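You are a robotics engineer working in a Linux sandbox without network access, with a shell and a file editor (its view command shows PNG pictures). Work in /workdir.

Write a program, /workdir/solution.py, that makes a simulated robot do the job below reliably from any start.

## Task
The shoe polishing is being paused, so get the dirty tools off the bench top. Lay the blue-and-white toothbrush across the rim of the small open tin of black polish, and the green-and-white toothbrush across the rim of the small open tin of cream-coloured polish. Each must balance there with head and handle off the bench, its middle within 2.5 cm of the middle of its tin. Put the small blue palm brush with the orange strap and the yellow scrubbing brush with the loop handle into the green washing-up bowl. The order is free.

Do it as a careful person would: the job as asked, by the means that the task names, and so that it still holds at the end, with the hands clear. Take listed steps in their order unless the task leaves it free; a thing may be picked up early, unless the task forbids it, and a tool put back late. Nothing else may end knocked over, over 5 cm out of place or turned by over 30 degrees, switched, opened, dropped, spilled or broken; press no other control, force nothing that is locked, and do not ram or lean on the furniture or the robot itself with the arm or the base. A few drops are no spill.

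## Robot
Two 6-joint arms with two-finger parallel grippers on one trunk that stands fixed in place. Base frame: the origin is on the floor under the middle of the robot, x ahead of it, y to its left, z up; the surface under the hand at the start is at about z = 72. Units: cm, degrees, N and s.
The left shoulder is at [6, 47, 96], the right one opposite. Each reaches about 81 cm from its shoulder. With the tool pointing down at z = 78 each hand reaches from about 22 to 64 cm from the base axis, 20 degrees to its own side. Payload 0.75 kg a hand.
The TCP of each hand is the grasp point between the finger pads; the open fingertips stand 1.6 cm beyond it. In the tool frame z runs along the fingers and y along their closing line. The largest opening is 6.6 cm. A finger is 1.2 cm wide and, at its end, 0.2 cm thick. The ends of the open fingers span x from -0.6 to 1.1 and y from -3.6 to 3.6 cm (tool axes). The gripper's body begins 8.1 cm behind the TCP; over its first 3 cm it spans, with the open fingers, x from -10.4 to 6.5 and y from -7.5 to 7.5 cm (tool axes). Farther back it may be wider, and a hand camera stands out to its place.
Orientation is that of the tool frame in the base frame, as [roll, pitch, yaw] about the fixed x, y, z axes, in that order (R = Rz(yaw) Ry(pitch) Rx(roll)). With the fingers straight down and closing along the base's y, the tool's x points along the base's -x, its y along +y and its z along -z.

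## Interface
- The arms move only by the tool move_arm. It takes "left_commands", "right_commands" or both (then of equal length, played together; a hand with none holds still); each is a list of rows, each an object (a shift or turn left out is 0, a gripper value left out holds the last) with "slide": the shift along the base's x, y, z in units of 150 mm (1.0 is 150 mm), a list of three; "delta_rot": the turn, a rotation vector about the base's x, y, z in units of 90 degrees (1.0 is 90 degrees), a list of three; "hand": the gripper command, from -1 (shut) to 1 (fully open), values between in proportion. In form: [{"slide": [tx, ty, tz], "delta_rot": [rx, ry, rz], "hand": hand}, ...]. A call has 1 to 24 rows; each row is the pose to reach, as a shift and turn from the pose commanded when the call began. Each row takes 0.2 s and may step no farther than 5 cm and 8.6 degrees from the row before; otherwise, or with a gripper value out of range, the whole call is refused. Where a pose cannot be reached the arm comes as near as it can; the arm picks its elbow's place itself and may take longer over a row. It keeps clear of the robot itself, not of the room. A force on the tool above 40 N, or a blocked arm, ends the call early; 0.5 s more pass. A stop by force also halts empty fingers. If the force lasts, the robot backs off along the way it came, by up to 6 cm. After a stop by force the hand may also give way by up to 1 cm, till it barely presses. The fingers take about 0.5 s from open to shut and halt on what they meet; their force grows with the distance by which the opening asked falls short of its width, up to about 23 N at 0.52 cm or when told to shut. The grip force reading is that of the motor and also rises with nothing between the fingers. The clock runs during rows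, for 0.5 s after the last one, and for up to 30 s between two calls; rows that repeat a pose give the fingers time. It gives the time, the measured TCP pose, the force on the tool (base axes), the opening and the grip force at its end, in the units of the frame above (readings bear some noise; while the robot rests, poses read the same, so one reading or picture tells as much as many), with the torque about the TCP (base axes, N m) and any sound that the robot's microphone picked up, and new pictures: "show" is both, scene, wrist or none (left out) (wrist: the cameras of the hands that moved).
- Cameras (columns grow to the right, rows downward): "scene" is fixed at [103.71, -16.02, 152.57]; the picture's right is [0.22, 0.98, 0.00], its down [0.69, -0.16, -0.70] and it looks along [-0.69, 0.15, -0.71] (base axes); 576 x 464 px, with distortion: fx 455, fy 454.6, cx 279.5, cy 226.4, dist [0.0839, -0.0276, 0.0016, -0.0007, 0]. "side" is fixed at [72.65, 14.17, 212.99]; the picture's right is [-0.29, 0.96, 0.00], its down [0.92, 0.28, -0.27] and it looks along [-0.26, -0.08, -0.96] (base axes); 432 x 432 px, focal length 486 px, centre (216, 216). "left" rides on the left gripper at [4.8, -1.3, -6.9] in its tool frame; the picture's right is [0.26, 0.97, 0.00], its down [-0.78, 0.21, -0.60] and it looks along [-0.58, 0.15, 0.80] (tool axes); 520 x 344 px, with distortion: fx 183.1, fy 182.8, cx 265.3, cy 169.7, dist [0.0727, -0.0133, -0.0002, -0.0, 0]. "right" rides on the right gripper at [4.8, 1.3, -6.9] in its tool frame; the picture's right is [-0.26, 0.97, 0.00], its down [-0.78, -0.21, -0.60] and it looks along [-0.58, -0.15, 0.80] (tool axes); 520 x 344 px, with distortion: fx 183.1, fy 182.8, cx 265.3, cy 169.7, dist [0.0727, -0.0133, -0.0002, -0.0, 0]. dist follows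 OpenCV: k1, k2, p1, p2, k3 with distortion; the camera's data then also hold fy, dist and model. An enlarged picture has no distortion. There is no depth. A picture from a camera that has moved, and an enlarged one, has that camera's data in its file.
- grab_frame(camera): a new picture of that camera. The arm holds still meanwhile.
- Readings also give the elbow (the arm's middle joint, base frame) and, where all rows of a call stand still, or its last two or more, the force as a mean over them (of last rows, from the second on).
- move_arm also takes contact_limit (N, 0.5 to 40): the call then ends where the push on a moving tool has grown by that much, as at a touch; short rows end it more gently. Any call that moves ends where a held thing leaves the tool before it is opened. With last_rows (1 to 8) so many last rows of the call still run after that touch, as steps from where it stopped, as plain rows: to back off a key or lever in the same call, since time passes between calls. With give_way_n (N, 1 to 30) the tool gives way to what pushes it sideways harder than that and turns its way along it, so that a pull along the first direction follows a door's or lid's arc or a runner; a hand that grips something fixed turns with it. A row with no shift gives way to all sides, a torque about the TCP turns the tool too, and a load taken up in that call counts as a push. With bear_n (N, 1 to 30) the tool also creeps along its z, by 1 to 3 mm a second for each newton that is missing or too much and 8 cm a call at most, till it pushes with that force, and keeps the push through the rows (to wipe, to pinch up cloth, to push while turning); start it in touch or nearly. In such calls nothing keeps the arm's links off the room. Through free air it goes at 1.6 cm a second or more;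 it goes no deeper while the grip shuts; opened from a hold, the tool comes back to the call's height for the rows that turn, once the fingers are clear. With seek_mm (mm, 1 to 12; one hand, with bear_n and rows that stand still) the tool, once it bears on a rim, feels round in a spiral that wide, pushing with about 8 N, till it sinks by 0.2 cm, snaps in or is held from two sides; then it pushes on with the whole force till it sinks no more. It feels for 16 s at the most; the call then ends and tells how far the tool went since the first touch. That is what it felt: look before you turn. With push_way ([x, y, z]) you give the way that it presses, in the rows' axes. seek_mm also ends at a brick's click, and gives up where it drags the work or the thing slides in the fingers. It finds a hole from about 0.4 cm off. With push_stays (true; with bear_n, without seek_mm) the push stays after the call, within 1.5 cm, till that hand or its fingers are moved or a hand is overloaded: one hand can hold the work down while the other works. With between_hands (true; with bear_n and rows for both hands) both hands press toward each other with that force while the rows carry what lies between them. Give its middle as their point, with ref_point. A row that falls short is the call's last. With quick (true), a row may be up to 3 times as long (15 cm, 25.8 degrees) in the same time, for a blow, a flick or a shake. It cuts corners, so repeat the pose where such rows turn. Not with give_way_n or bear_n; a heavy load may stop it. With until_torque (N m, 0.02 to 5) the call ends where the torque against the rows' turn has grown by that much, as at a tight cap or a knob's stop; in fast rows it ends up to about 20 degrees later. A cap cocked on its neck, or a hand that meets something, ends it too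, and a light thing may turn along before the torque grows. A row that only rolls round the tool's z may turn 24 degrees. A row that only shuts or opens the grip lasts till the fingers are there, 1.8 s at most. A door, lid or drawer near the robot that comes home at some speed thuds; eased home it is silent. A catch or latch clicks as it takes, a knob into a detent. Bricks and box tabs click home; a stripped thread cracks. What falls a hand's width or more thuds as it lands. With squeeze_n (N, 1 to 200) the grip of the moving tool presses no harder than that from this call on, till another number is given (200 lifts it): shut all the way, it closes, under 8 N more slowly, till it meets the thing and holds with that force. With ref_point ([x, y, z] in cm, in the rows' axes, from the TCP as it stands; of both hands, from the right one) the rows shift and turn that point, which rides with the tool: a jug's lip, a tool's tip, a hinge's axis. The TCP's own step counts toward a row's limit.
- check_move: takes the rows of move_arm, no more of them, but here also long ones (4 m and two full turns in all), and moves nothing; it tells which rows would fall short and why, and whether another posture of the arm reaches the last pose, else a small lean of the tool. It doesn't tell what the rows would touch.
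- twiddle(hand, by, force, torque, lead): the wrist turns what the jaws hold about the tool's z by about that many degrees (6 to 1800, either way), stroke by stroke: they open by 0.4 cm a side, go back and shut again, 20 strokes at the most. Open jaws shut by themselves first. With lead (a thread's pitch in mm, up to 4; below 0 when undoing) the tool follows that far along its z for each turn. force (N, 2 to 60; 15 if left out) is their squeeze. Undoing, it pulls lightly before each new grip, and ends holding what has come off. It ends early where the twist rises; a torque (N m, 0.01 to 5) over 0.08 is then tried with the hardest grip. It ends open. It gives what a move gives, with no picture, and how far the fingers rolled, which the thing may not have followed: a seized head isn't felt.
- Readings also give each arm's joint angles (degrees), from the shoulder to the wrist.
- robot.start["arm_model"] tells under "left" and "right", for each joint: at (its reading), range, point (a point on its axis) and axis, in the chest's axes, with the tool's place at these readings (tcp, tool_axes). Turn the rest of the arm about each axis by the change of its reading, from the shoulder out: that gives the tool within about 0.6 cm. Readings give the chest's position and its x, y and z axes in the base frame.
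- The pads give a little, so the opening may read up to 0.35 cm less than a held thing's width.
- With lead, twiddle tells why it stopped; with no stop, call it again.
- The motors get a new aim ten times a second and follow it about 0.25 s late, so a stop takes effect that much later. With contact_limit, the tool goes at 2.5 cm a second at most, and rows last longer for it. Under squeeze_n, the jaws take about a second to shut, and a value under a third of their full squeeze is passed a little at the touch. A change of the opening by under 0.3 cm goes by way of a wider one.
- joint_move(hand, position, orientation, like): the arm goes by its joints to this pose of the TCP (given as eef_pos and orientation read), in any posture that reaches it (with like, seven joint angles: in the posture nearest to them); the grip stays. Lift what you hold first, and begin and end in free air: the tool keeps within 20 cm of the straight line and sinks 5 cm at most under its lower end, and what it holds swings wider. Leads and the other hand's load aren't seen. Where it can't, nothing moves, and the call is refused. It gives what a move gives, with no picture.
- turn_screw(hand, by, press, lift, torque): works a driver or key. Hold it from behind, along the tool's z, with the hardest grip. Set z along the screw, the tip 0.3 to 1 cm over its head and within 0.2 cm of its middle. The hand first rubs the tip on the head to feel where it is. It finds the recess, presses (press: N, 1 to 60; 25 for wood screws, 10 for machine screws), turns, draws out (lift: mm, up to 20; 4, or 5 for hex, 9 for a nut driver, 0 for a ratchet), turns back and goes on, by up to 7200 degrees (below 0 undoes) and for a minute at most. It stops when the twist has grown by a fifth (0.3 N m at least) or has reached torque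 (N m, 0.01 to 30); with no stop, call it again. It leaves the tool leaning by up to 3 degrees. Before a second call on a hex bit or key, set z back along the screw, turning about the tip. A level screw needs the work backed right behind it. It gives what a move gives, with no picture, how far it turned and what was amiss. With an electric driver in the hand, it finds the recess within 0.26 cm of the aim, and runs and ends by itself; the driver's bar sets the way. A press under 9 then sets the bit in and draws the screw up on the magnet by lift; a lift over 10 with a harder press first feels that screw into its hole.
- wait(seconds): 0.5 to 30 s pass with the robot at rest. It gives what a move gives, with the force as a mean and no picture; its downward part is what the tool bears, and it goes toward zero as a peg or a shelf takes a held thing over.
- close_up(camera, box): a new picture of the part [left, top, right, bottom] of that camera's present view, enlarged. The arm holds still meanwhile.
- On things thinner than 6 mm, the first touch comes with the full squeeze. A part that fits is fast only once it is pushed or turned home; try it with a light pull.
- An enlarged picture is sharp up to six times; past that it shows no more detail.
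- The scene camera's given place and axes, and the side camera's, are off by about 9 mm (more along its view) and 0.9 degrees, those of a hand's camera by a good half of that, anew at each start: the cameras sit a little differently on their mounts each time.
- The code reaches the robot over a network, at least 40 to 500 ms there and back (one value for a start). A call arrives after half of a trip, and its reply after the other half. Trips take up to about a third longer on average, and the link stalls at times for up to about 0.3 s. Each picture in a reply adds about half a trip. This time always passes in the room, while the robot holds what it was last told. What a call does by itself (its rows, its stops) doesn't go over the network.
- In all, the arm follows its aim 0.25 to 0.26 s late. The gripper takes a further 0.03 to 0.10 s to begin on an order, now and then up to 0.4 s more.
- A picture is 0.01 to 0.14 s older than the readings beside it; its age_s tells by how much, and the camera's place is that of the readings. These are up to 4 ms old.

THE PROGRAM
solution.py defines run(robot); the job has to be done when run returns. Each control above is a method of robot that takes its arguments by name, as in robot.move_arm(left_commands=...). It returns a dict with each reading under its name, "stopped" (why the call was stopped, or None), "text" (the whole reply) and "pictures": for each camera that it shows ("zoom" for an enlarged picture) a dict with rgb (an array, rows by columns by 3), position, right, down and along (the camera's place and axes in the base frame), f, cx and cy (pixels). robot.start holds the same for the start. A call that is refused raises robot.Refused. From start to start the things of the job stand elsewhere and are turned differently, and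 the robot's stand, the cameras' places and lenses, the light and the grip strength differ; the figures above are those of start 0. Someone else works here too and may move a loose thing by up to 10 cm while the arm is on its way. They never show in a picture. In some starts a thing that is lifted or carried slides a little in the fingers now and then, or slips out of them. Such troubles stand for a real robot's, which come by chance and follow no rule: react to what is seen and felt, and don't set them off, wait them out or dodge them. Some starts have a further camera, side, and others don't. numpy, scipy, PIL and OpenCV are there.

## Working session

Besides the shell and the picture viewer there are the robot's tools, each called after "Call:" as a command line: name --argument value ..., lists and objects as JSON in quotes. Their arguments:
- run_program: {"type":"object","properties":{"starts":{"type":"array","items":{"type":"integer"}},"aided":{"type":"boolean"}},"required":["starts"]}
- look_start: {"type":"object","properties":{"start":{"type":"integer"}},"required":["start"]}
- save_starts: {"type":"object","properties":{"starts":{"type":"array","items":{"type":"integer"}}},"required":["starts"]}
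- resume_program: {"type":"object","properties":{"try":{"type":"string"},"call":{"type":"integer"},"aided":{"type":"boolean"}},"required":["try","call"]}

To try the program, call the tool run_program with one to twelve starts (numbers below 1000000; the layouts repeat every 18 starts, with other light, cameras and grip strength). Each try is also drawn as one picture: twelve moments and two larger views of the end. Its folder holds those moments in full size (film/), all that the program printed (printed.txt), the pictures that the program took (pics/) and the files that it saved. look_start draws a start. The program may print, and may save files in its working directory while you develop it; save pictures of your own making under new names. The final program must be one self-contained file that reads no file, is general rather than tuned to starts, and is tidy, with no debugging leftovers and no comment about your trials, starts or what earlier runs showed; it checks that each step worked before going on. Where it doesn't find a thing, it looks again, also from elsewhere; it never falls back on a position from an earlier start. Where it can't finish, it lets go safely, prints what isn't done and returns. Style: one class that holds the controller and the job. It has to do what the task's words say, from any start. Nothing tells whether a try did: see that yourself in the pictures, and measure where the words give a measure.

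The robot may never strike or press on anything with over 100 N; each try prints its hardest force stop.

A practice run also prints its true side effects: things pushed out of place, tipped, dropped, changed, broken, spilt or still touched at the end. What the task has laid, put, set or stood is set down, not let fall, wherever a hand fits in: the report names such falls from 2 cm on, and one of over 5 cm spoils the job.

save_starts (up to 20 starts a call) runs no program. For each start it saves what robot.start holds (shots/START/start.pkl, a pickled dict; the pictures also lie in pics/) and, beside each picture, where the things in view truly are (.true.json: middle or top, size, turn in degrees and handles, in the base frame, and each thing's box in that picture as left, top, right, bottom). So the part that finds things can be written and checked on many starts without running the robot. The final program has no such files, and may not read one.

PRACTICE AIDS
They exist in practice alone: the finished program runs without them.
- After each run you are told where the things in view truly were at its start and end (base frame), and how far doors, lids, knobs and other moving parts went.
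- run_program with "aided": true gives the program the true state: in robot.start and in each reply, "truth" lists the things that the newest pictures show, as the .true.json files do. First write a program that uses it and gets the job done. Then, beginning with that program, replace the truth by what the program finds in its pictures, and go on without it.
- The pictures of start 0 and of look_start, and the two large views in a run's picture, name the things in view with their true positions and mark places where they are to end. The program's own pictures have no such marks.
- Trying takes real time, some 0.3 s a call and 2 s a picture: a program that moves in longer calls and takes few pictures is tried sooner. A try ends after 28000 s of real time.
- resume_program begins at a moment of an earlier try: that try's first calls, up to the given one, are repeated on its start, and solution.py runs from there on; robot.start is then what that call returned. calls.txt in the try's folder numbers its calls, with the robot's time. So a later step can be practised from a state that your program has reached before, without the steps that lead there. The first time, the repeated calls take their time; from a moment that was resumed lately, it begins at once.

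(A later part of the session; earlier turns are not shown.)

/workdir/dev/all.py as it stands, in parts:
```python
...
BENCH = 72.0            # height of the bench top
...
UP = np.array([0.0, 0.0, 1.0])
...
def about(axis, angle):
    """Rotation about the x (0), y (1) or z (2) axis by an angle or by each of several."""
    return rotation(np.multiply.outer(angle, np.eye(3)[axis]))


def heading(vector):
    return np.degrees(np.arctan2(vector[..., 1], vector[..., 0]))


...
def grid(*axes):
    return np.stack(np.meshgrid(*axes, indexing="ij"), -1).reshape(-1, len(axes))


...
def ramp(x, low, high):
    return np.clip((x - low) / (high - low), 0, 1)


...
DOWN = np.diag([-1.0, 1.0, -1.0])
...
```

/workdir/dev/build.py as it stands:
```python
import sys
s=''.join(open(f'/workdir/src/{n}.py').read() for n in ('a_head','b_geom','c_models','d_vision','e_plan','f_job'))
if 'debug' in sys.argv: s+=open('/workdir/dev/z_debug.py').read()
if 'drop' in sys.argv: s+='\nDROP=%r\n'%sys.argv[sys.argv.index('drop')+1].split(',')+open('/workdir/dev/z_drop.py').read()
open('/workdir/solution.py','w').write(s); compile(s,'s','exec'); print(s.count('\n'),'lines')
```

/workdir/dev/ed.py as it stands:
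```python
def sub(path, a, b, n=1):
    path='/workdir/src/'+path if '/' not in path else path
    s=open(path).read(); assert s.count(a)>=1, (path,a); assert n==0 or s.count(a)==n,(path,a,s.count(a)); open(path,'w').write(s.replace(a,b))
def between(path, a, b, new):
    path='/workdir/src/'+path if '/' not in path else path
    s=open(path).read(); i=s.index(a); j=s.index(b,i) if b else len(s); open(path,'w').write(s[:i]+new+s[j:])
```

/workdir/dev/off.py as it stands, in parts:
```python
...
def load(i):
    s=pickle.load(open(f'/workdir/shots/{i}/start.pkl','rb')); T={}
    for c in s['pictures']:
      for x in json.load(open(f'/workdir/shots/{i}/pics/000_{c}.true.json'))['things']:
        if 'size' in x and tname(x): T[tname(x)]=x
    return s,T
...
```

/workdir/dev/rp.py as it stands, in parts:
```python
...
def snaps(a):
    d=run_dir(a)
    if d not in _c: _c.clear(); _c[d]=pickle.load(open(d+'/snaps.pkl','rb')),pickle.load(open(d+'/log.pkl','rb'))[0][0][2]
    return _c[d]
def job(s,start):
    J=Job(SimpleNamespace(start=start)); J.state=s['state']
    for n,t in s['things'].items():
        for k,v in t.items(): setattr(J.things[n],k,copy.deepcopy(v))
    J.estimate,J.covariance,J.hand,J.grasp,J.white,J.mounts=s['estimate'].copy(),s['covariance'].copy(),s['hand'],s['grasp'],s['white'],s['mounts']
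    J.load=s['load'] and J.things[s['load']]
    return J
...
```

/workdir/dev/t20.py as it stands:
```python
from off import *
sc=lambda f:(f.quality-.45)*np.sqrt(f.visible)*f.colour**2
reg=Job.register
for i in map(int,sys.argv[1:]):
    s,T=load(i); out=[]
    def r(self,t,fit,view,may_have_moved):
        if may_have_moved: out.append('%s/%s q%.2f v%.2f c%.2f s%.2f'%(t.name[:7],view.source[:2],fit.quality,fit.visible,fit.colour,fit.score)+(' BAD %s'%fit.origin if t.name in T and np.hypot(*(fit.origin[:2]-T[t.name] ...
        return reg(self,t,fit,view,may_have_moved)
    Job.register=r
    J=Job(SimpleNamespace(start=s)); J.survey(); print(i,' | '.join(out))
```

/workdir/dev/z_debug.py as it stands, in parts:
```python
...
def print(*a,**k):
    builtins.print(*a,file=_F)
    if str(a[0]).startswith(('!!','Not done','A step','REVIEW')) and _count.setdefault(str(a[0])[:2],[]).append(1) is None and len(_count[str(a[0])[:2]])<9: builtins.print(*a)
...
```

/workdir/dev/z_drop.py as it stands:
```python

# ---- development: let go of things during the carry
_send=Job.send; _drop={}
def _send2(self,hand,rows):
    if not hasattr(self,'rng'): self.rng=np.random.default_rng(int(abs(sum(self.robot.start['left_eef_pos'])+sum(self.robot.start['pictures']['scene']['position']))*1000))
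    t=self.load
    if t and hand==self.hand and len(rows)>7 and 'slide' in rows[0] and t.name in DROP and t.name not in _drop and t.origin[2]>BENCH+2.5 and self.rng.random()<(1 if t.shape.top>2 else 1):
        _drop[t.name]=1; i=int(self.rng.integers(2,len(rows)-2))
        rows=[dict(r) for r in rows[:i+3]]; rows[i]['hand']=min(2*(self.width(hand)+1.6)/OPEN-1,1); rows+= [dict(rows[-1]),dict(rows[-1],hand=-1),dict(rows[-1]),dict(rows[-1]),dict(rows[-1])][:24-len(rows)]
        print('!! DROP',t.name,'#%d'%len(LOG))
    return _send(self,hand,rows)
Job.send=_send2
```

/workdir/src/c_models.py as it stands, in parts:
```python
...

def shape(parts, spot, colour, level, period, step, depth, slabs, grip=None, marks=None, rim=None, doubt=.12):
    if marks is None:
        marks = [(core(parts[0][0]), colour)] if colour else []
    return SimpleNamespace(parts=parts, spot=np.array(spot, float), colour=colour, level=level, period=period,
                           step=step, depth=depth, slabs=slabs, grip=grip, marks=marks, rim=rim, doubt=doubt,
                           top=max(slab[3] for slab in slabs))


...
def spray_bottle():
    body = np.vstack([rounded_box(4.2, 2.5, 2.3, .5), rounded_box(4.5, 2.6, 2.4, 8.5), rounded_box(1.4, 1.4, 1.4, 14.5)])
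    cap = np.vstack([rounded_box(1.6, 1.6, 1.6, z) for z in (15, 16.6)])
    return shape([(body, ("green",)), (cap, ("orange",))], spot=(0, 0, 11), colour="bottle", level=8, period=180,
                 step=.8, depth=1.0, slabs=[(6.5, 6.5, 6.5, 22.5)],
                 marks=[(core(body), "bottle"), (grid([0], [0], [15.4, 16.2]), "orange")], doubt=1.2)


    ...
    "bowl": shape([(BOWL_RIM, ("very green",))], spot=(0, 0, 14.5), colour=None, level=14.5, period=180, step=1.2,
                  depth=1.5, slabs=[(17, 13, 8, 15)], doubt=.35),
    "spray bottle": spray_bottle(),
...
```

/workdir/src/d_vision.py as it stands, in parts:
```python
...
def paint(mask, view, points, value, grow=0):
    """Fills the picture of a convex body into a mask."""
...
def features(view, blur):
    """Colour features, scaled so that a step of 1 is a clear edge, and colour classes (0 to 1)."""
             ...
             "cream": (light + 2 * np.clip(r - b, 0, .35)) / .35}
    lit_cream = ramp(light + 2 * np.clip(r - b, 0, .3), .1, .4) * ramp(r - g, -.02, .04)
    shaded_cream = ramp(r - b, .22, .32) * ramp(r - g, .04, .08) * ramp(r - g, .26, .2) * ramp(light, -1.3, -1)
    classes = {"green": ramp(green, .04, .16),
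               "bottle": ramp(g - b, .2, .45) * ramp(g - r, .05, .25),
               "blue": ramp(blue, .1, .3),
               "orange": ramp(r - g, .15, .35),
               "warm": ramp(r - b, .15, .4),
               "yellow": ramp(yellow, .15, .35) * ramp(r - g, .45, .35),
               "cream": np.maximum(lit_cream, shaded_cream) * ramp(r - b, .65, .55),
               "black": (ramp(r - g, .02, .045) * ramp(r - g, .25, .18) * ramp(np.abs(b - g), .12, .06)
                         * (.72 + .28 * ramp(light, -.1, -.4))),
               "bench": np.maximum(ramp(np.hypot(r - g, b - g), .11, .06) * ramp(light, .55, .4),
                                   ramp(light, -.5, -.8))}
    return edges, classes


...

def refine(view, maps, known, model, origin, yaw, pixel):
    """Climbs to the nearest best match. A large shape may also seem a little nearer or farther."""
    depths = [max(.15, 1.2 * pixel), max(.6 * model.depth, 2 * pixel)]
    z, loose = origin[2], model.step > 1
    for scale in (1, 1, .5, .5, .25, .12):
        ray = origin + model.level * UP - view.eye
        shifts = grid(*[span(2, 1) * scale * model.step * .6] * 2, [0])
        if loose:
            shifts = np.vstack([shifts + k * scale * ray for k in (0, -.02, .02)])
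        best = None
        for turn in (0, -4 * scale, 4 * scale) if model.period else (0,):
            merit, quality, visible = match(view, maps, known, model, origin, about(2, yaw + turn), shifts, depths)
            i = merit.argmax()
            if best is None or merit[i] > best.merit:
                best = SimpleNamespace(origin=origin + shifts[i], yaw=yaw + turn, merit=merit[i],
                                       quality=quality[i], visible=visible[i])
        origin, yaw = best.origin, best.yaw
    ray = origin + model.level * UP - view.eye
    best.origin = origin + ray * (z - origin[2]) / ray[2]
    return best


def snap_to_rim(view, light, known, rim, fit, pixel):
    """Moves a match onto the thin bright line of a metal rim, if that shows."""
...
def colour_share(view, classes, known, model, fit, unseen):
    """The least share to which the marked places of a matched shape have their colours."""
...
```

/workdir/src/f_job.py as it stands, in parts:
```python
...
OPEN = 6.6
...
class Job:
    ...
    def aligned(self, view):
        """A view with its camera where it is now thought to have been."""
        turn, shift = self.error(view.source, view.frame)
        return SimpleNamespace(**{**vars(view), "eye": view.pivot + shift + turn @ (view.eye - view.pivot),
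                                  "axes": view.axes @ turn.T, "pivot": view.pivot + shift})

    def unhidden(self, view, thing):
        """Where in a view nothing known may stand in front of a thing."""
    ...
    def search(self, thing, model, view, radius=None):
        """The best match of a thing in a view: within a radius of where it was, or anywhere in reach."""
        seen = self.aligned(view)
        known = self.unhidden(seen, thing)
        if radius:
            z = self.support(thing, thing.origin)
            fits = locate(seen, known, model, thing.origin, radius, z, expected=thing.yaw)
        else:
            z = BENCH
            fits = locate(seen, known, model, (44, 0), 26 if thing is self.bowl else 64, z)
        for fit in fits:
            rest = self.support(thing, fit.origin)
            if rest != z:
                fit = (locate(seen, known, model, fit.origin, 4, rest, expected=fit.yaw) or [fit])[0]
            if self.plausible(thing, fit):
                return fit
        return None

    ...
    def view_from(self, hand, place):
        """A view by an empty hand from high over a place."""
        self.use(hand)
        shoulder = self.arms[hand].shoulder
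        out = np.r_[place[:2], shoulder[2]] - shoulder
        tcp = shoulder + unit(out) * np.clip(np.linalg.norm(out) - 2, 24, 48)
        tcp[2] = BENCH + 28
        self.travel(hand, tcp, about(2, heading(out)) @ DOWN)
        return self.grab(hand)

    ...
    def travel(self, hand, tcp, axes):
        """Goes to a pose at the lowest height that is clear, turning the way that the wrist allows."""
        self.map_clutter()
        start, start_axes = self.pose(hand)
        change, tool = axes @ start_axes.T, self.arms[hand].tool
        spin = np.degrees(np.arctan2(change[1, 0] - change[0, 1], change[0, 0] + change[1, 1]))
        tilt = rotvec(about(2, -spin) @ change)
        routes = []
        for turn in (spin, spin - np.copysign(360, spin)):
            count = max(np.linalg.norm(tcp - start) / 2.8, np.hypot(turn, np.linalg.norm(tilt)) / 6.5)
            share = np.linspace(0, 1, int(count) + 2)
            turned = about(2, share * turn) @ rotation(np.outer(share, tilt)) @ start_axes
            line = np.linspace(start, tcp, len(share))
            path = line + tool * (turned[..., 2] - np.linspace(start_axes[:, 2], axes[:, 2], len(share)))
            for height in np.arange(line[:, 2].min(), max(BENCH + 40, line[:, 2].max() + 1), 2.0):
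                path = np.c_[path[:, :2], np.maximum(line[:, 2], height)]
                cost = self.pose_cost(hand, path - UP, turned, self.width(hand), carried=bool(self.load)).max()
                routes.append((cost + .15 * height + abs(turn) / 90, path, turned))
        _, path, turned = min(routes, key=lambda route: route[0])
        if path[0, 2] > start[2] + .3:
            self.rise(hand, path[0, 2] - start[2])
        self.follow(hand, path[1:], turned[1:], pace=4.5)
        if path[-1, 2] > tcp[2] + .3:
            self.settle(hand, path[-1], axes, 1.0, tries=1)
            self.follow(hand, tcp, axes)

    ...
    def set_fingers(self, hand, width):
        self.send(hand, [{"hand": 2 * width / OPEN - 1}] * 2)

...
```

```bash
cd /workdir/dev && python3 an.py 011_start7 | cut -c1-150; grep -c TOPPLED ../runs/011*/dbg.txt; awk '/DROP scrub/{f=1} f' ../runs/011_start7/dbg.txt | grep -v "NOT SEEN" | head -22 | cut -c1-180; echo ...; awk '/REVIEW/{f=1} f' ../runs/011_start7/dbg.txt | grep -v "NOT SEEN\|seen s.*\(tin\|bowl\|palm\|tooth\)" | head -75 | cut -c1-180
```

```text
--- 011_start7
   moved blue toothbrush #88-89 [ 2.6 -7.4  0. ] yaw 2
   moved spray bottle #228-229 [-0.5  0.1  0. ] yaw 11
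   touch [None, None, None, None, 0.1, -0.0, 0.1, -0.1]
   plans ['2.3/1.0', '2.3/1.0', '0.9/0.1', '0.0/0.0', '0.0/0.0', '0.7/0.4', '33.7/13.0', '48.9/35.8', '50.2/37.0', '45.9/31.2', '45.5/30.8', '49.9/35.
   !! DROP palm brush #19
   !! #19 send slipped palm brush
   !! DROP scrubbing brush #70
   !! #70 send slipped scrubbing brush
   !! no plan scrubbing brush
   !! #90 pick  the blue toothbrush has moved
   !! no plan scrubbing brush
   !! #183 pick  the scrubbing brush has moved
   !! no plan scrubbing brush
   !! #191 pick lost scrubbing brush
   !! #197 pick lost scrubbing brush
   !! #204 pick lost scrubbing brush
   !! #211 pick lost scrubbing brush
   !! #218 pick lost scrubbing brush
   !! #228 pick lost scrubbing brush
   !! #235 pick lost scrubbing brush
   !! no plan scrubbing brush
../runs/011_start10/dbg.txt:0
../runs/011_start11/dbg.txt:0
../runs/011_start6/dbg.txt:0
../runs/011_start7/dbg.txt:7
../runs/011_start8/dbg.txt:0
../runs/011_start9/dbg.txt:0
!! DROP scrubbing brush #70
      #70 t138.4 r n16 d[ 0.01 -0.   16.  ] ->[30.72, -42.95, 99.25] F[2.5, 1.9, -7.9] w0.00 
!! #70 send slipped scrubbing brush
      #71 t140.4 r n2 d[0 0 0] ->[30.72, -42.96, 99.26] F[2.5, 2.9, 1.0] w2.43 
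      #72 t142.9 r n8 d[-1.19 -0.23  0.77] ->[29.58, -43.21, 100.52] F[-8.8, -0.1, -7.3] w2.43 
      #74 t145.6 r n5 d[ 3.27 -2.02  5.51] ->[32.81, -45.01, 105.98] F[-9.5, 0.5, -7.2] w2.43 
      #81 t155.4 r n3 d[ 0.05 -0.21  0.05] ->[32.96, -45.33, 106.04] F[-9.7, -1.2, -6.1] w2.43 
      #82 t157.5 l n6 d[-3.7  -2.29 -8.84] ->[29.69, 42.44, 100.17] F[13.3, -1.3, 6.5] w6.52 
      #84 t161.3 l n9 d[  0.89 -19.04  -0.17] ->[30.19, 23.73, 99.82] F[-9.4, 10.8, -4.3] w6.52 
  #85 seen left scrubbing brush [ 70.53 -38.91  72.  ] 274 q0.61 v1.00 c0.90  err [46.94 16.11] -38 tilt 111 z [69.5, 79.4] [-0.11 -0.11 -0.38 -0.01 -0.03 -0.  ]
!! no plan scrubbing brush
== #85 scrubbing brush NOT DONE t 161.3 cpu 24
PLAN blue toothbrush left black tin cost 0.0 take 0.0 [-1.3  0.   1.6] [ 0.  0. -1.] [48.66 32.14 74.  ] 270
      #86 t164.5 l n2 d[0 0 0] ->[30.22, 23.6, 99.85] F[-5.5, 5.0, -0.6] w3.88 
      #87 t167.4 l n10 d[ 10.58  12.48 -13.23] ->[40.65, 35.73, 86.96] F[-6.8, 0.8, 3.2] w3.88 
  #88 seen left blue toothbrush [41.   34.65 72.  ] 270 q0.85 v0.91 c0.99  err [-0.13  0.02] -0 tilt 0 z [72.0, 73.7] [ 0.42 -0.1  -0.94 -0.06 -0.02 -0.01]
      #89 t170.3 l n6 d[ 0.31  0.32 -9.35] ->[41.39, 35.93, 77.78] F[4.6, -1.6, 6.3] w3.88 
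  #90 seen left blue toothbrush [43.52 27.07 72.  ] 272 q0.83 v0.98 c0.73  err [-0.08 -0.23] 0 tilt 0 z [72.0, 73.7] [ 0.36 -0.14 -1.18 -0.06 -0.05 -0.01]
!! #90 pick  the blue toothbrush has moved
      #91 t173.0 l n5 d[ 0. -0.  4.] ->[40.45, 36.21, 80.3] F[-2.1, 1.0, -10.3] w3.88 
      #92 t174.5 l n3 d[ 0.94 -0.28  1.48] ->[41.39, 35.94, 81.77] F[-3.6, 1.8, -9.8] w3.88 
PLAN blue toothbrush left black tin cost 0.0 take 0.0 [-1.9  0.   1.6] [ 0.  0. -1.] [48.85 32.24 74.  ] 280
...
REVIEW ['scrubbing brush']
!! no plan scrubbing brush
      #176 t311.1 r n2 d[0 0 0] ->[34.27, -44.63, 108.65] F[1.4, -0.1, -6.0] w5.82 
      #177 t314.0 r n10 d[19.28  3.75 -8.62] ->[53.31, -41.2, 100.27] F[-18.6, -2.3, -5.1] w5.82 
  #178 seen right scrubbing brush [ 75.9  -32.23  72.  ] 4 q0.66 v0.53 c0.94  err [52.9  22.27] 41 tilt 111 z [69.5, 79.4] [-0.96 -0.31 -0.19  0.06  0.14 -0.02]
PLAN scrubbing brush right bowl cost 33.7 take 13.0 [-0.4  -0.    7.01] [ 0.74 -0.   -0.67] [42.01  3.93 72.5 ] 14
      #179 t317.8 r n2 d[0 0 0] ->[53.35, -41.19, 100.3] F[8.2, 1.1, 3.7] w6.55 
      #180 t323.1 r n22 d[ 9.78 -2.02 -1.24] ->[62.75, -43.2, 98.92] F[-13.8, -3.0, -1.1] w6.55 
      #181 t325.7 r n9 d[ 5.78 10.1   0.  ] ->[68.85, -33.08, 98.9] F[-4.7, -0.4, 3.0] w6.55 
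      #182 t327.7 r n6 d[ 0.07  0.01 -9.85] ->[68.87, -33.02, 89.25] F[4.4, 0.5, 5.7] w6.55 
  #183 seen right scrubbing brush [ 75.41 -45.94  72.  ] 272 q0.65 v0.53 c0.84  err [52.41  8.56] -52 tilt 111 z [69.5, 79.4] [-1.17 -0.37 -0.43  0.05  0.09 -0.02]
!! #183 pick  the scrubbing brush has moved
!! no plan scrubbing brush
      #184 t331.3 r n8 d[ 0. -0. 10.] ->[68.6, -33.03, 96.02] F[-2.0, -0.5, -8.8] w6.55 
      #185 t332.9 r n4 d[0.27 0.02 3.23] ->[69.07, -32.99, 99.47] F[7.4, 2.2, -4.8] w6.55 
      #186 t338.1 r n22 d[-17.79 -13.15  -0.22] ->[51.33, -45.94, 101.77] F[-17.1, -0.3, -8.6] w6.55 
      #187 t340.8 r n9 d[ 2.64 -0.01  0.74] ->[53.87, -46.03, 102.8] F[-4.2, 0.2, 1.4] w6.55 
  #188 seen right scrubbing brush TOPPLED [ 68.92 -44.81  72.  ] 92 q0.65 v0.85 c0.97  err [45.92  9.69] 128 tilt 111 z [69.5, 79.4] [ 0.18 -0.02 -1.32  0.05  0.13  0.01]
PLAN scrubbing brush right bowl cost 48.9 take 35.8 [0.36 1.85 5.01] [-0.53 -0.15 -0.84] [41.76  4.86 72.5 ] 194
      #189 t343.7 r n2 d[0 0 0] ->[53.9, -46.03, 102.79] F[-7.0, -0.2, -0.8] w6.55 
      #190 t348.0 r n17 d[ 11.56   5.34 -14.26] ->[65.19, -40.78, 88.18] F[-28.8, -9.3, -0.3] w6.55 
!! #191 pick lost scrubbing brush
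      #192 t353.1 r n17 d[-11.23  -5.24  11.82] ->[54.51, -45.96, 98.94] F[24.7, 1.7, 4.6] w6.55 
  #193 seen right scrubbing brush TOPPLED [ 68.81 -45.49  72.  ] 100 q0.59 v0.84 c0.87  err [45.81  8.94] 132 tilt 111 z [69.5, 79.4] [-0.95  0.15 -1.68  0.04  0.06 -0.  ]
PLAN scrubbing brush right bowl cost 50.2 take 37.0 [0.36 1.85 5.01] [-0.53 -0.15 -0.84] [41.76  4.86 72.5 ] 194
      #194 t356.0 r n2 d[0 0 0] ->[54.48, -45.98, 98.96] F[20.6, 0.3, 3.0] w6.55 
      #195 t360.3 r n17 d[10.65  5.12 -2.43] ->[65.03, -40.93, 97.73] F[5.3, 1.5, 4.4] w6.55 
      #196 t362.3 r n6 d[ 0.1   0.08 -9.2 ] ->[64.82, -40.92, 87.65] F[17.9, 5.1, 2.2] w6.55 
!! #197 pick lost scrubbing brush
      #198 t365.8 r n8 d[ 0. -0. 10.] ->[65.06, -40.79, 98.41] F[-25.9, -8.3, -6.6] w6.55 
      #199 t370.1 r n17 d[-11.11  -5.24   1.58] ->[54.1, -45.92, 98.89] F[19.7, 0.8, 3.1] w6.55 
  #200 seen right scrubbing brush TOPPLED [ 68.63 -45.34  72.  ] 96 q0.60 v0.84 c0.89  err [45.68  8.94] 132 tilt 111 z [69.5, 79.4] [-0.71  0.24 -1.82  0.04  0.05  0.01]
PLAN scrubbing brush right bowl cost 45.9 take 31.2 [0.36 1.84 4.96] [-0.64 -0.13 -0.75] [41.76  4.85 72.5 ] 194
      #201 t372.9 r n2 d[0 0 0] ->[54.09, -45.93, 98.93] F[17.7, 1.4, 2.6] w6.55 
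      #202 t377.3 r n18 d[10.9   6.07 -3.18] ->[64.96, -40.03, 96.81] F[-23.9, -9.1, -3.5] w6.55 
      #203 t379.4 r n6 d[ 0.04  0.18 -9.06] ->[64.52, -39.97, 87.15] F[16.7, 5.6, 2.5] w6.55 
!! #204 pick lost scrubbing brush
      #205 t382.9 r n8 d[ 0. -0. 10.] ->[64.79, -39.69, 97.57] F[-24.1, -8.0, -5.0] w6.55 
      #206 t387.4 r n18 d[-10.82  -6.3    2.43] ->[54.23, -45.97, 99.14] F[23.7, 1.4, 5.4] w6.55 
  #207 seen right scrubbing brush TOPPLED [ 68.38 -45.34  72.  ] 97 q0.60 v0.83 c0.91  err [45.58  8.92] 133 tilt 111 z [69.5, 79.4] [-1.07  0.27 -1.63  0.03  0.02  0.  ]
PLAN scrubbing brush right bowl cost 45.5 take 30.8 [0.36 1.84 4.96] [-0.64 -0.13 -0.75] [41.76  4.85 72.5 ] 194
      #208 t390.5 r n2 d[0 0 0] ->[54.2, -45.99, 99.16] F[19.2, 0.7, 3.3] w6.55 
      #209 t394.9 r n18 d[10.71  6.17 -3.41] ->[64.51, -39.85, 96.66] F[-12.7, -3.8, 0.0] w6.55 
      #210 t396.8 r n5 d[ 0.4   0.03 -8.91] ->[65.16, -39.78, 88.17] F[3.3, 1.3, 4.6] w6.55 
!! #211 pick lost scrubbing brush
      #212 t400.1 r n7 d[ 0. -0.  8.] ->[65.1, -39.84, 94.62] F[-16.9, -6.3, -6.2] w6.55 
      #213 t401.5 r n3 d[0.06 0.06 1.55] ->[65.24, -39.73, 96.58] F[-19.3, -7.1, -6.0] w6.55 
      #214 t405.9 r n18 d[-11.26  -6.21   3.42] ->[54.24, -45.95, 99.77] F[20.0, 0.3, 4.0] w6.55 
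  #215 seen right scrubbing brush TOPPLED [ 68.63 -45.37  72.  ] 93 q0.62 v0.80 c0.91  err [45.58  8.92] 132 tilt 111 z [69.5, 79.4] [-1.27  0.29 -1.37  0.01 -0.    0.  ]
PLAN scrubbing brush right bowl cost 49.9 take 35.2 [0.36 1.84 4.96] [-0.64 -0.13 -0.75] [41.77  4.85 72.5 ] 194
      #216 t409.3 r n2 d[0 0 0] ->[54.22, -45.96, 99.82] F[17.1, 0.1, 2.9] w6.55 
      #217 t413.7 r n18 d[ 10.8    6.22 -12.07] ->[64.46, -40.04, 88.97] F[-5.6, -2.0, 2.5] w6.55 
!! #218 pick lost scrubbing brush
== #218 scrubbing brush NOT DONE t 413.7 cpu 46
      #219 t419.3 r n18 d[-31.5   -5.01  17.02] ->[33.65, -44.81, 106.18] F[10.5, 1.6, 2.6] w6.55 
REVIEW ['scrubbing brush']
PLAN scrubbing brush right bowl cost 50.8 take 36.3 [0.36 1.84 4.96] [-0.64 -0.13 -0.75] [41.78  4.78 72.5 ] 194
      #226 t429.5 r n2 d[0 0 0] ->[33.47, -44.83, 106.15] F[5.8, 0.3, -1.9] w6.55 
      #227 t434.0 r n18 d[ 31.51   5.04 -18.41] ->[64.36, -39.86, 87.24] F[-27.4, -9.5, 1.0] w6.55 
!! #228 pick lost scrubbing brush
      #229 t439.5 r n18 d[-10.38  -6.08  12.75] ->[54.26, -45.79, 98.8] F[2.3, 1.2, -4.5] w6.55 
  #230 seen right scrubbing brush TOPPLED [ 68.3  -45.77  72.  ] 74 q0.59 v0.74 c1.00  err [45.45  8.87] 129 tilt 111 z [69.5, 79.4] [-0.92  0.11 -0.39  0.03  0.02  0.01]
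PLAN scrubbing brush right bowl cost 54.0 take 41.2 [0.36 1.85 5.01] [-0.53 -0.15 -0.84] [41.78  4.78 72.5 ] 194
      #231 t442.6 r n2 d[0 0 0] ->[54.32, -45.78, 98.95] F[3.9, 0.5, -3.5] w6.55 
      #232 t446.5 r n17 d[10.74  5.09 -2.42] ->[63.58, -41.3, 97.69] F[-14.6, -3.8, -1.4] w6.55 
      #233 t447.5 r n3 d[1.49 0.61 0.  ] ->[64.13, -40.99, 97.69] F[-12.7, -3.8, -0.8] w6.55 
      #234 t449.5 r n6 d[ 0.94  0.3  -9.16] ->[65.01, -40.76, 88.26] F[12.6, 3.6, 4.8] w6.55 
!! #235 pick lost scrubbing brush
      #236 t454.9 r n17 d[-11.05  -5.23  11.74] ->[54.39, -45.88, 99.06] F[19.9, 0.8, 3.4] w6.55 
  #237 seen right scrubbing brush TOPPLED [ 72.4  -46.05  72.  ] 269 q0.60 v0.89 c1.00  err [49.4   8.45] -54 tilt 111 z [69.5, 79.4] [-1.16 -0.04 -0.71  0.03  0.01  0.  ]
!! no plan scrubbing brush
== #237 scrubbing brush NOT DONE t 454.9 cpu 55
      #238 t459.2 r n11 d[-21.43   0.88   6.94] ->[33.18, -45.2, 107.41] F[12.6, -1.1, 4.0] w6.55 
REVIEW ['scrubbing brush']
Not done: the scrubbing brush isn't at the bowl (no way to move it is clear).
```

```bash
cd /workdir/dev && export OMP_NUM_THREADS=1; python3 rp.py 011_start7:73 76 83 85 178 188 | cut -c1-250; python3 reg.py 007 008 009 | cut -c1-120 | tail -32; python3 - <<'EOF'
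import pickle,numpy as np
np.set_printoptions(suppress=True,precision=2)
R=pickle.load(open('/workdir/dev/reg.pkl','rb'))
for n in sorted({x[2] for x in R}):
  for hand in (1,0):
    q=np.array([x[6] for x in R if x[2]==n and x[6] and (x[3] in('left','right'))==hand and x[5] is not None and abs(x[5][2])<12])
    if len(q): print(n,hand,len(q),'q',np.percentile(q[:,0],[0,2,10,50]),'c',np.percentile(q[:,2],[0,2,10,50]))
EOF
```

```text
011_start7 73 scrubbing brush none ['[ 8.75 14.36] 13 q0.13 v1.00 c0.00', '[ 1.38 -0.28] 22 q0.47 v0.62 c0.68', '[-0.76  1.72] -8 q0.53 v0.54 c0.88', '[-1.75  2.89] 166 q0.45 v0.50 c0.98']
011_start7 83 scrubbing brush none ['[50.24 79.91] -21 q0.42 v1.00 c0.00', '[50.14 81.34] 154 q0.41 v1.00 c0.00', '[49.4  74.71] 52 q0.48 v0.85 c0.01', '[ 49.92 104.42] -142 q0.42 v1.00 c0.02']
011_start7 85 scrubbing brush FOUND ['[47.53 15.59] -49 q0.61 v1.00 c0.90', '[45.79 17.25] 88 q0.53 v1.00 c0.79', '[47.14 16.5 ] -62 q0.59 v1.00 c0.87', '[47.63 17.18] 130 q0.56 v0.98 c0.92']
011_start7 178 scrubbing brush FOUND ['[47.79 16.53] -50 q0.24 v0.73 c0.78', '[51.05 22.14] 30 q0.62 v0.51 c0.96', '[52.9  22.27] 41 q0.66 v0.53 c0.94', '[49.36 22.52] -153 q0.65 v0.48 c0.97']
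011_start7 188 scrubbing brush none ['[50.57  8.47] -56 q0.31 v0.96 c0.57', '[44.26 10.32] 117 q0.54 v0.81 c0.72', '[44.06  9.2 ] -62 q0.55 v0.81 c0.66', '[44.05  8.95] -61 q0.55 v0.81 c0.66']
green toothbrush  fixed n212 found 146  med 0.36 p90 1.48 max 4.1  yaw p90 1
black tin         hand  n 30 found  30  med 0.20 p90 0.48 max 0.6  yaw p90 0
black tin         fixed n210 found 150  med 0.50 p90 1.43 max 3.8  yaw p90 0
cream tin         hand  n 41 found  40  med 0.34 p90 1.28 max 1.5  yaw p90 0
cream tin         fixed n264 found 177  med 0.39 p90 1.16 max 4.1  yaw p90 0
007_start10 0 palm brush scene None [-3.99  2.8  -6.98] [0.86 0.7  0.98]
007_start10 163 palm brush side 14 [ 0.81 -0.85 39.52] [0.94 0.32 1.  ]
007_start11 155 palm brush scene 14 [  0.06   0.1  -15.02] [0.93 0.79 0.97]
007_start5 0 scrubbing brush scene None [-2.52 -4.78  0.48] [0.9  1.   0.99]
008_start14 16 palm brush left 14 [ 0.88 -1.85 -3.31] [0.88 1.   0.91]
008_start14 21 palm brush left 14 [ 0.72 -1.74 -2.56] [0.88 1.   0.9 ]
008_start14 26 palm brush left 14 [ 0.85 -1.86 -2.71] [0.88 1.   0.89]
008_start14 31 palm brush left 14 [ 0.81 -1.85 -2.31] [0.88 1.   0.89]
008_start14 36 palm brush left 14 [ 0.86 -1.91 -1.82] [0.87 1.   0.89]
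008_start14 41 palm brush left 14 [ 0.86 -1.89 -1.7 ] [0.87 1.   0.89]
008_start14 46 palm brush left 14 [ 0.83 -1.69 -1.94] [0.88 1.   0.9 ]
008_start14 52 scrubbing brush right 14 None None
008_start14 168 green toothbrush right 14 [ 1.9   1.34 -0.44] [0.75 0.92 0.91]
008_start14 173 green toothbrush right 14 [1.27 1.12 0.  ] [0.84 0.7  0.94]
008_start14 209 green toothbrush right 14 [ 2.47  1.43 -0.37] [0.74 0.89 0.81]
008_start14 212 green toothbrush right 14 [1.18 1.23 0.  ] [0.85 0.68 1.  ]
008_start14 214 green toothbrush right 14 [ 2.37  1.74 -0.08] [0.78 0.74 0.84]
008_start14 267 green toothbrush right 14 [ 1.37  0.72 -0.47] [0.79 0.86 1.  ]
008_start14 269 green toothbrush right 14 [1.77 1.57 0.52] [0.73 0.89 0.91]
008_start17 147 palm brush side 14 [-0.05  0.02 13.  ] [0.92 0.92 0.99]
008_start18 0 scrubbing brush scene None [  -0.27   -1.45 -135.5 ] [0.62 0.81 0.88]
008_start18 80 blue toothbrush left 14 None None
008_start21 0 scrubbing brush scene None [  1.69   3.25 176.5 ] [0.85 0.87 1.  ]
009_start13 91 blue toothbrush left 14 None None
009_start29 146 scrubbing brush scene 14 [  -0.99    4.92 -119.5 ] [0.69 0.29 0.74]
009_start31 160 palm brush scene 14 [ -5.64   0.56 -73.48] [0.89 0.3  0.6 ]
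009_start32 139 cream tin right 14 None None
black tin 1 30 q [0.7  0.7  0.71 0.85] c [0.71 0.71 0.72 0.88]
black tin 0 150 q [0.69 0.72 0.75 0.81] c [0.53 0.7  0.77 0.92]
blue toothbrush 1 100 q [0.74 0.77 0.8  0.86] c [0.75 0.93 0.98 1.  ]
blue toothbrush 0 150 q [0.77 0.79 0.83 0.87] c [0.74 0.98 1.   1.  ]
bowl 0 446 q [0.58 0.62 0.73 0.83] c [1. 1. 1. 1.]
cream tin 1 40 q [0.78 0.8  0.87 0.93] c [0.79 0.84 0.95 1.  ]
cream tin 0 177 q [0.77 0.84 0.89 0.93] c [0.89 0.97 1.   1.  ]
green toothbrush 1 104 q [0.61 0.71 0.77 0.86] c [0.81 0.89 0.93 1.  ]
green toothbrush 0 146 q [0.59 0.7  0.74 0.81] c [0.47 0.52 0.69 0.87]
palm brush 1 113 q [0.75 0.79 0.85 0.88] c [0.87 0.89 0.92 0.97]
palm brush 0 182 q [0.68 0.8  0.85 0.92] c [0.47 0.76 0.9  0.98]
scrubbing brush 1 100 q [0.72 0.77 0.81 0.89] c [0.84 0.91 0.96 1.  ]
scrubbing brush 0 201 q [0.8  0.84 0.87 0.93] c [0.83 0.86 0.91 0.99]
```

View /workdir/dev/a.png

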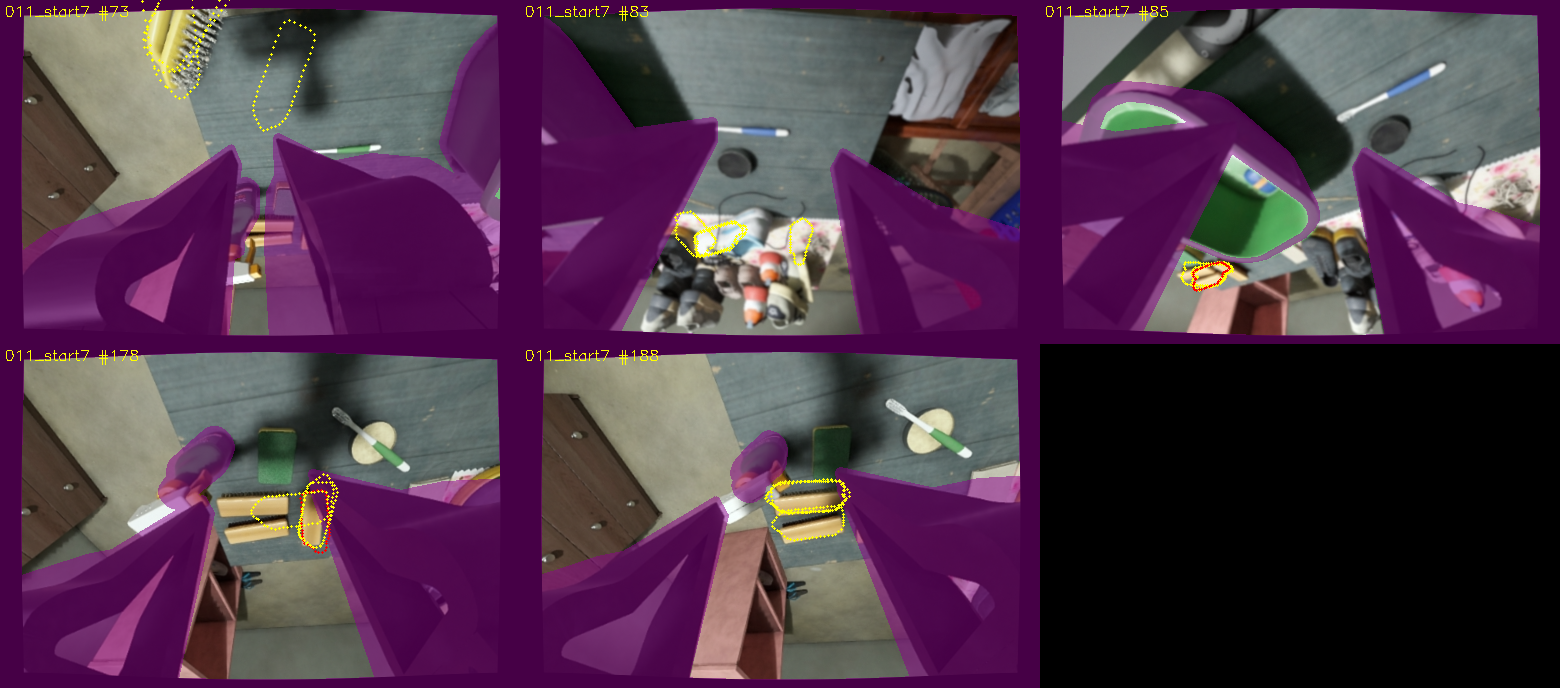

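```bash
cd /workdir/dev && export OMP_NUM_THREADS=1; cat > hue.py <<'EOF'
from rp import *
P=[];W=[]
for d in sorted(glob.glob('/workdir/runs/00[789]*')):
    S,start=snaps(d.split('/')[-1])
    for s in S:
        if s['thing']!='scrubbing brush' or s['view'].rgb.shape[0]>464: continue
        J=job(s,start); t=J.things[s['thing']]; v=J.aligned(s['view']); x=s['truth'].get(t.name); k=J.unhidden(v,t)
        rgb=cv2.GaussianBlur(v.rgb.astype(np.float32),(0,0),.7)*(100/v.white).astype(np.float32); r,g,b=np.moveaxis(np.log(rgb+6),-1,0); y=features(v,.7)[1]['yellow']>.5
        m=np.zeros(k.shape,np.uint8); o=np.array(x['centre'])-4.2*UP
        for body,_ in t.shape.parts: paint(m,v,body@about(2,x['yaw']).T+o,1)
        q=(m>0)&y&(k>0)
        if q.sum()>50: P.append((np.median((r-g)[q]),np.median((g-b)[q]),np.median((r-g)[q]-.3*(g-b)[q]),np.percentile((r-g)[q]-.3*(g-b)[q],80)))
        m[:]=0; paint(m,v,grid([66,80],[-55,-28],[72,76]),1); q=(m>0)&y&(k>0)
        if q.sum()>200: W.append((np.median((r-g)[q]),np.median((g-b)[q]),np.median((r-g)[q]-.3*(g-b)[q]),np.percentile((r-g)[q]-.3*(g-b)[q],20)))
print(len(P),np.percentile(P,[0,5,50,95,100],axis=0)); print(len(W),np.percentile(W,[0,5,50,95,100],axis=0))
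EOF
python3 hue.py
```

```text
327 [[-0.02  0.34 -0.35 -0.24]
 [ 0.09  0.41 -0.09 -0.  ]
 [ 0.17  0.57  0.01  0.04]
 [ 0.22  0.77  0.05  0.08]
 [ 0.24  0.97  0.06  0.11]]
176 [[-0.7   0.17 -1.01 -1.07]
 [ 0.17  0.18 -0.01 -0.04]
 [ 0.24  0.26  0.17  0.14]
 [ 0.29  0.64  0.19  0.17]
 [ 0.31  1.02  0.2   0.19]]
```

```bash
cd /workdir/dev && python3 - <<'EOF'
from ed import *
sub('d_vision.py','ramp(yellow, .15, .35) * ramp(r - g, .45, .35)','ramp(yellow, .15, .35) * ramp(r - g - .3 * (g - b), .17, .11)')
between('d_vision.py','''    for fit in fits:
        if model.rim''','def refine(','''    good = []
    for fit in fits:
        if model.rim is not None and pixel < .12:
            snap_to_rim(view, maps["light"], known, model.rim, fit, pixel)
        fit.shape, fit.view = model, view
        fit.colour = colour_share(view, classes, known, model, fit, unseen=near)
        stayed = near and np.linalg.norm(fit.origin - middle) < 1.5
        fit.score = (fit.quality - .45) * fit.colour * fit.visible ** (.5 if near else 1) + .05 * stayed
        if (fit.score > .09 and fit.quality > (.55 if stayed else model.least) and fit.colour > (.45 if near else .55)
                and fit.visible > (.15 if near and fit.quality > .9 else .25)):
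            good.append(fit)
    return sorted(good, key=lambda fit: -fit.score)


''')
sub('c_models.py','rim=None, doubt=.12):','rim=None,\n          least=.67, doubt=.12):')
sub('c_models.py','''marks=marks, rim=rim, doubt=doubt,
                           top=''','''marks=marks, rim=rim, least=least,
                           doubt=doubt, top=''')
sub('c_models.py','#   doubt ','#   least   the lowest quality of a match that is believed in a new place\n#   doubt ')
sub('c_models.py','"orange")], doubt=1.2','"orange")], least=.55, doubt=1.2')
sub('c_models.py','15)], doubt=.35','15)], least=.55, doubt=.35')
sub('f_job.py','''        tcp[2] = BENCH + 28
        self.travel(hand, tcp, about(2, heading(out)) @ DOWN)
''','''        tcp[2] = BENCH + 30
        self.travel(hand, tcp, about(2, heading(out)) @ about(1, np.clip(56 - np.linalg.norm(out), 0, 14)) @ DOWN)
        self.set_fingers(hand, OPEN)
''')
sub('f_job.py','''carried=bool(self.load)).max()
                routes.append((cost + .15''','''carried=bool(self.load))
                routes.append((cost.max() + cost.mean() + .15''')
sub('/workdir/dev/t20.py','def r(self,t,fit,view,may_have_moved):','def r(self,t,fit,may_have_moved):\n        view=fit.view')
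sub('/workdir/dev/t20.py','reg(self,t,fit,view,may_have_moved)','reg(self,t,fit,may_have_moved)')
EOF
export OMP_NUM_THREADS=1; python3 -c "
from off import *
print(about(1,14)@DOWN)"; python3 t20.py $(seq 0 17) | awk -F'|' '{print NF, ($0~/BAD/)}' | tr '\n' ';';  python3 reg.py 007 008 009 | cut -c1-120 | grep -v start14; sed -i 's/len(rows)>7 and/len(rows)>7 and t.origin[2]>BENCH+(10 if t.shape.top>2 else 0) and/' z_drop.py;  cd ..; python3 dev/build.py debug drop "scrubbing brush"
```

```text
[[-0.97  0.   -0.24]
 [ 0.    1.    0.  ]
 [ 0.24  0.   -0.97]]
7 0;7 0;8 0;7 0;7 0;7 0;8 0;7 0;7 0;7 0;7 0;7 0;7 0;7 0;7 0;7 0;8 0;8 0;bowl              fixed n454 found 446  med 0.34 p90 0.84 max 4.1  yaw p90 1
scrubbing brush   hand  n101 found 100  med 0.45 p90 0.94 max 1.5  yaw p90 2
scrubbing brush   fixed n210 found 203  med 0.32 p90 1.37 max 5.4  yaw p90 2
palm brush        hand  n113 found 113  med 0.47 p90 0.99 max 2.1  yaw p90 3
palm brush        fixed n204 found 186  med 0.32 p90 1.36 max 5.7  yaw p90 6
blue toothbrush   hand  n102 found 100  med 0.29 p90 0.65 max 0.9  yaw p90 3
blue toothbrush   fixed n210 found 150  med 0.39 p90 1.43 max 4.2  yaw p90 1
green toothbrush  hand  n104 found 104  med 0.38 p90 0.83 max 2.9  yaw p90 2
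green toothbrush  fixed n212 found 146  med 0.36 p90 1.48 max 4.1  yaw p90 1
black tin         hand  n 30 found  30  med 0.20 p90 0.48 max 0.6  yaw p90 0
black tin         fixed n210 found 150  med 0.50 p90 1.43 max 3.8  yaw p90 0
cream tin         hand  n 41 found  40  med 0.34 p90 1.28 max 1.5  yaw p90 0
cream tin         fixed n264 found 177  med 0.39 p90 1.16 max 4.1  yaw p90 0
007_start10 0 palm brush scene None [-3.99  2.8  -6.98] [0.86 0.7  0.98]
007_start10 163 palm brush side 14 [ 0.81 -0.85 39.52] [0.94 0.32 1.  ]
007_start11 155 palm brush scene 14 [  0.06   0.1  -15.02] [0.93 0.79 0.97]
007_start5 0 scrubbing brush scene None [-2.52 -4.78  0.48] [0.9  1.   0.99]
008_start17 147 palm brush side 14 [-0.05  0.02 13.  ] [0.92 0.92 0.99]
008_start18 80 blue toothbrush left 14 None None
008_start21 0 scrubbing brush scene None [  1.69   3.25 176.5 ] [0.85 0.87 1.  ]
009_start13 91 blue toothbrush left 14 None None
009_start29 146 scrubbing brush scene 14 [  -0.99    4.92 -119.5 ] [0.69 0.29 0.74]
009_start31 160 palm brush scene 14 [ -5.64   0.56 -73.48] [0.89 0.3  0.6 ]
009_start32 139 cream tin right 14 None None
1439 lines
```

```bash
cd /workdir/dev && export OMP_NUM_THREADS=1; sed -i 's/t.origin\[2\]>BENCH+(10 if t.shape.top>2 else 0) and/t.origin[2]>BENCH+(10 if t.shape.top>2 else 0)*0 and/; s/i=int(self.rng.integers(2,len(rows)-2))/i=int(self.rng.integers(len(rows)-5,len(rows)-2))/' z_drop.py; python3 - <<'EOF'
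from ed import *
sub('/workdir/dev/z_drop.py',"rows=[dict(r) for r in rows[:i+3]];","rows=[dict(r,delta_rot=(about(2,t.yaw)[:,0]*min(k,i)*4.5/90).tolist()) for k,r in enumerate(rows[:i+1])]; rows+=[dict(rows[-1]),dict(rows[-1])];")
EOF
cd ..; python3 dev/build.py debug drop "scrubbing brush"; cd dev; python3 rp.py 009_start32:139 009_start13:91 | cut -c1-200
```

```text
1439 lines
009_start32 139 cream tin none ['[0.05 0.68] 0 q0.50 v0.63 c0.79', '[ 7.4  10.86] 0 q0.44 v0.44 c0.33']
009_start13 91 blue toothbrush none ['[-5.98 -7.29] -7 q0.12 v0.75 c0.00']
```

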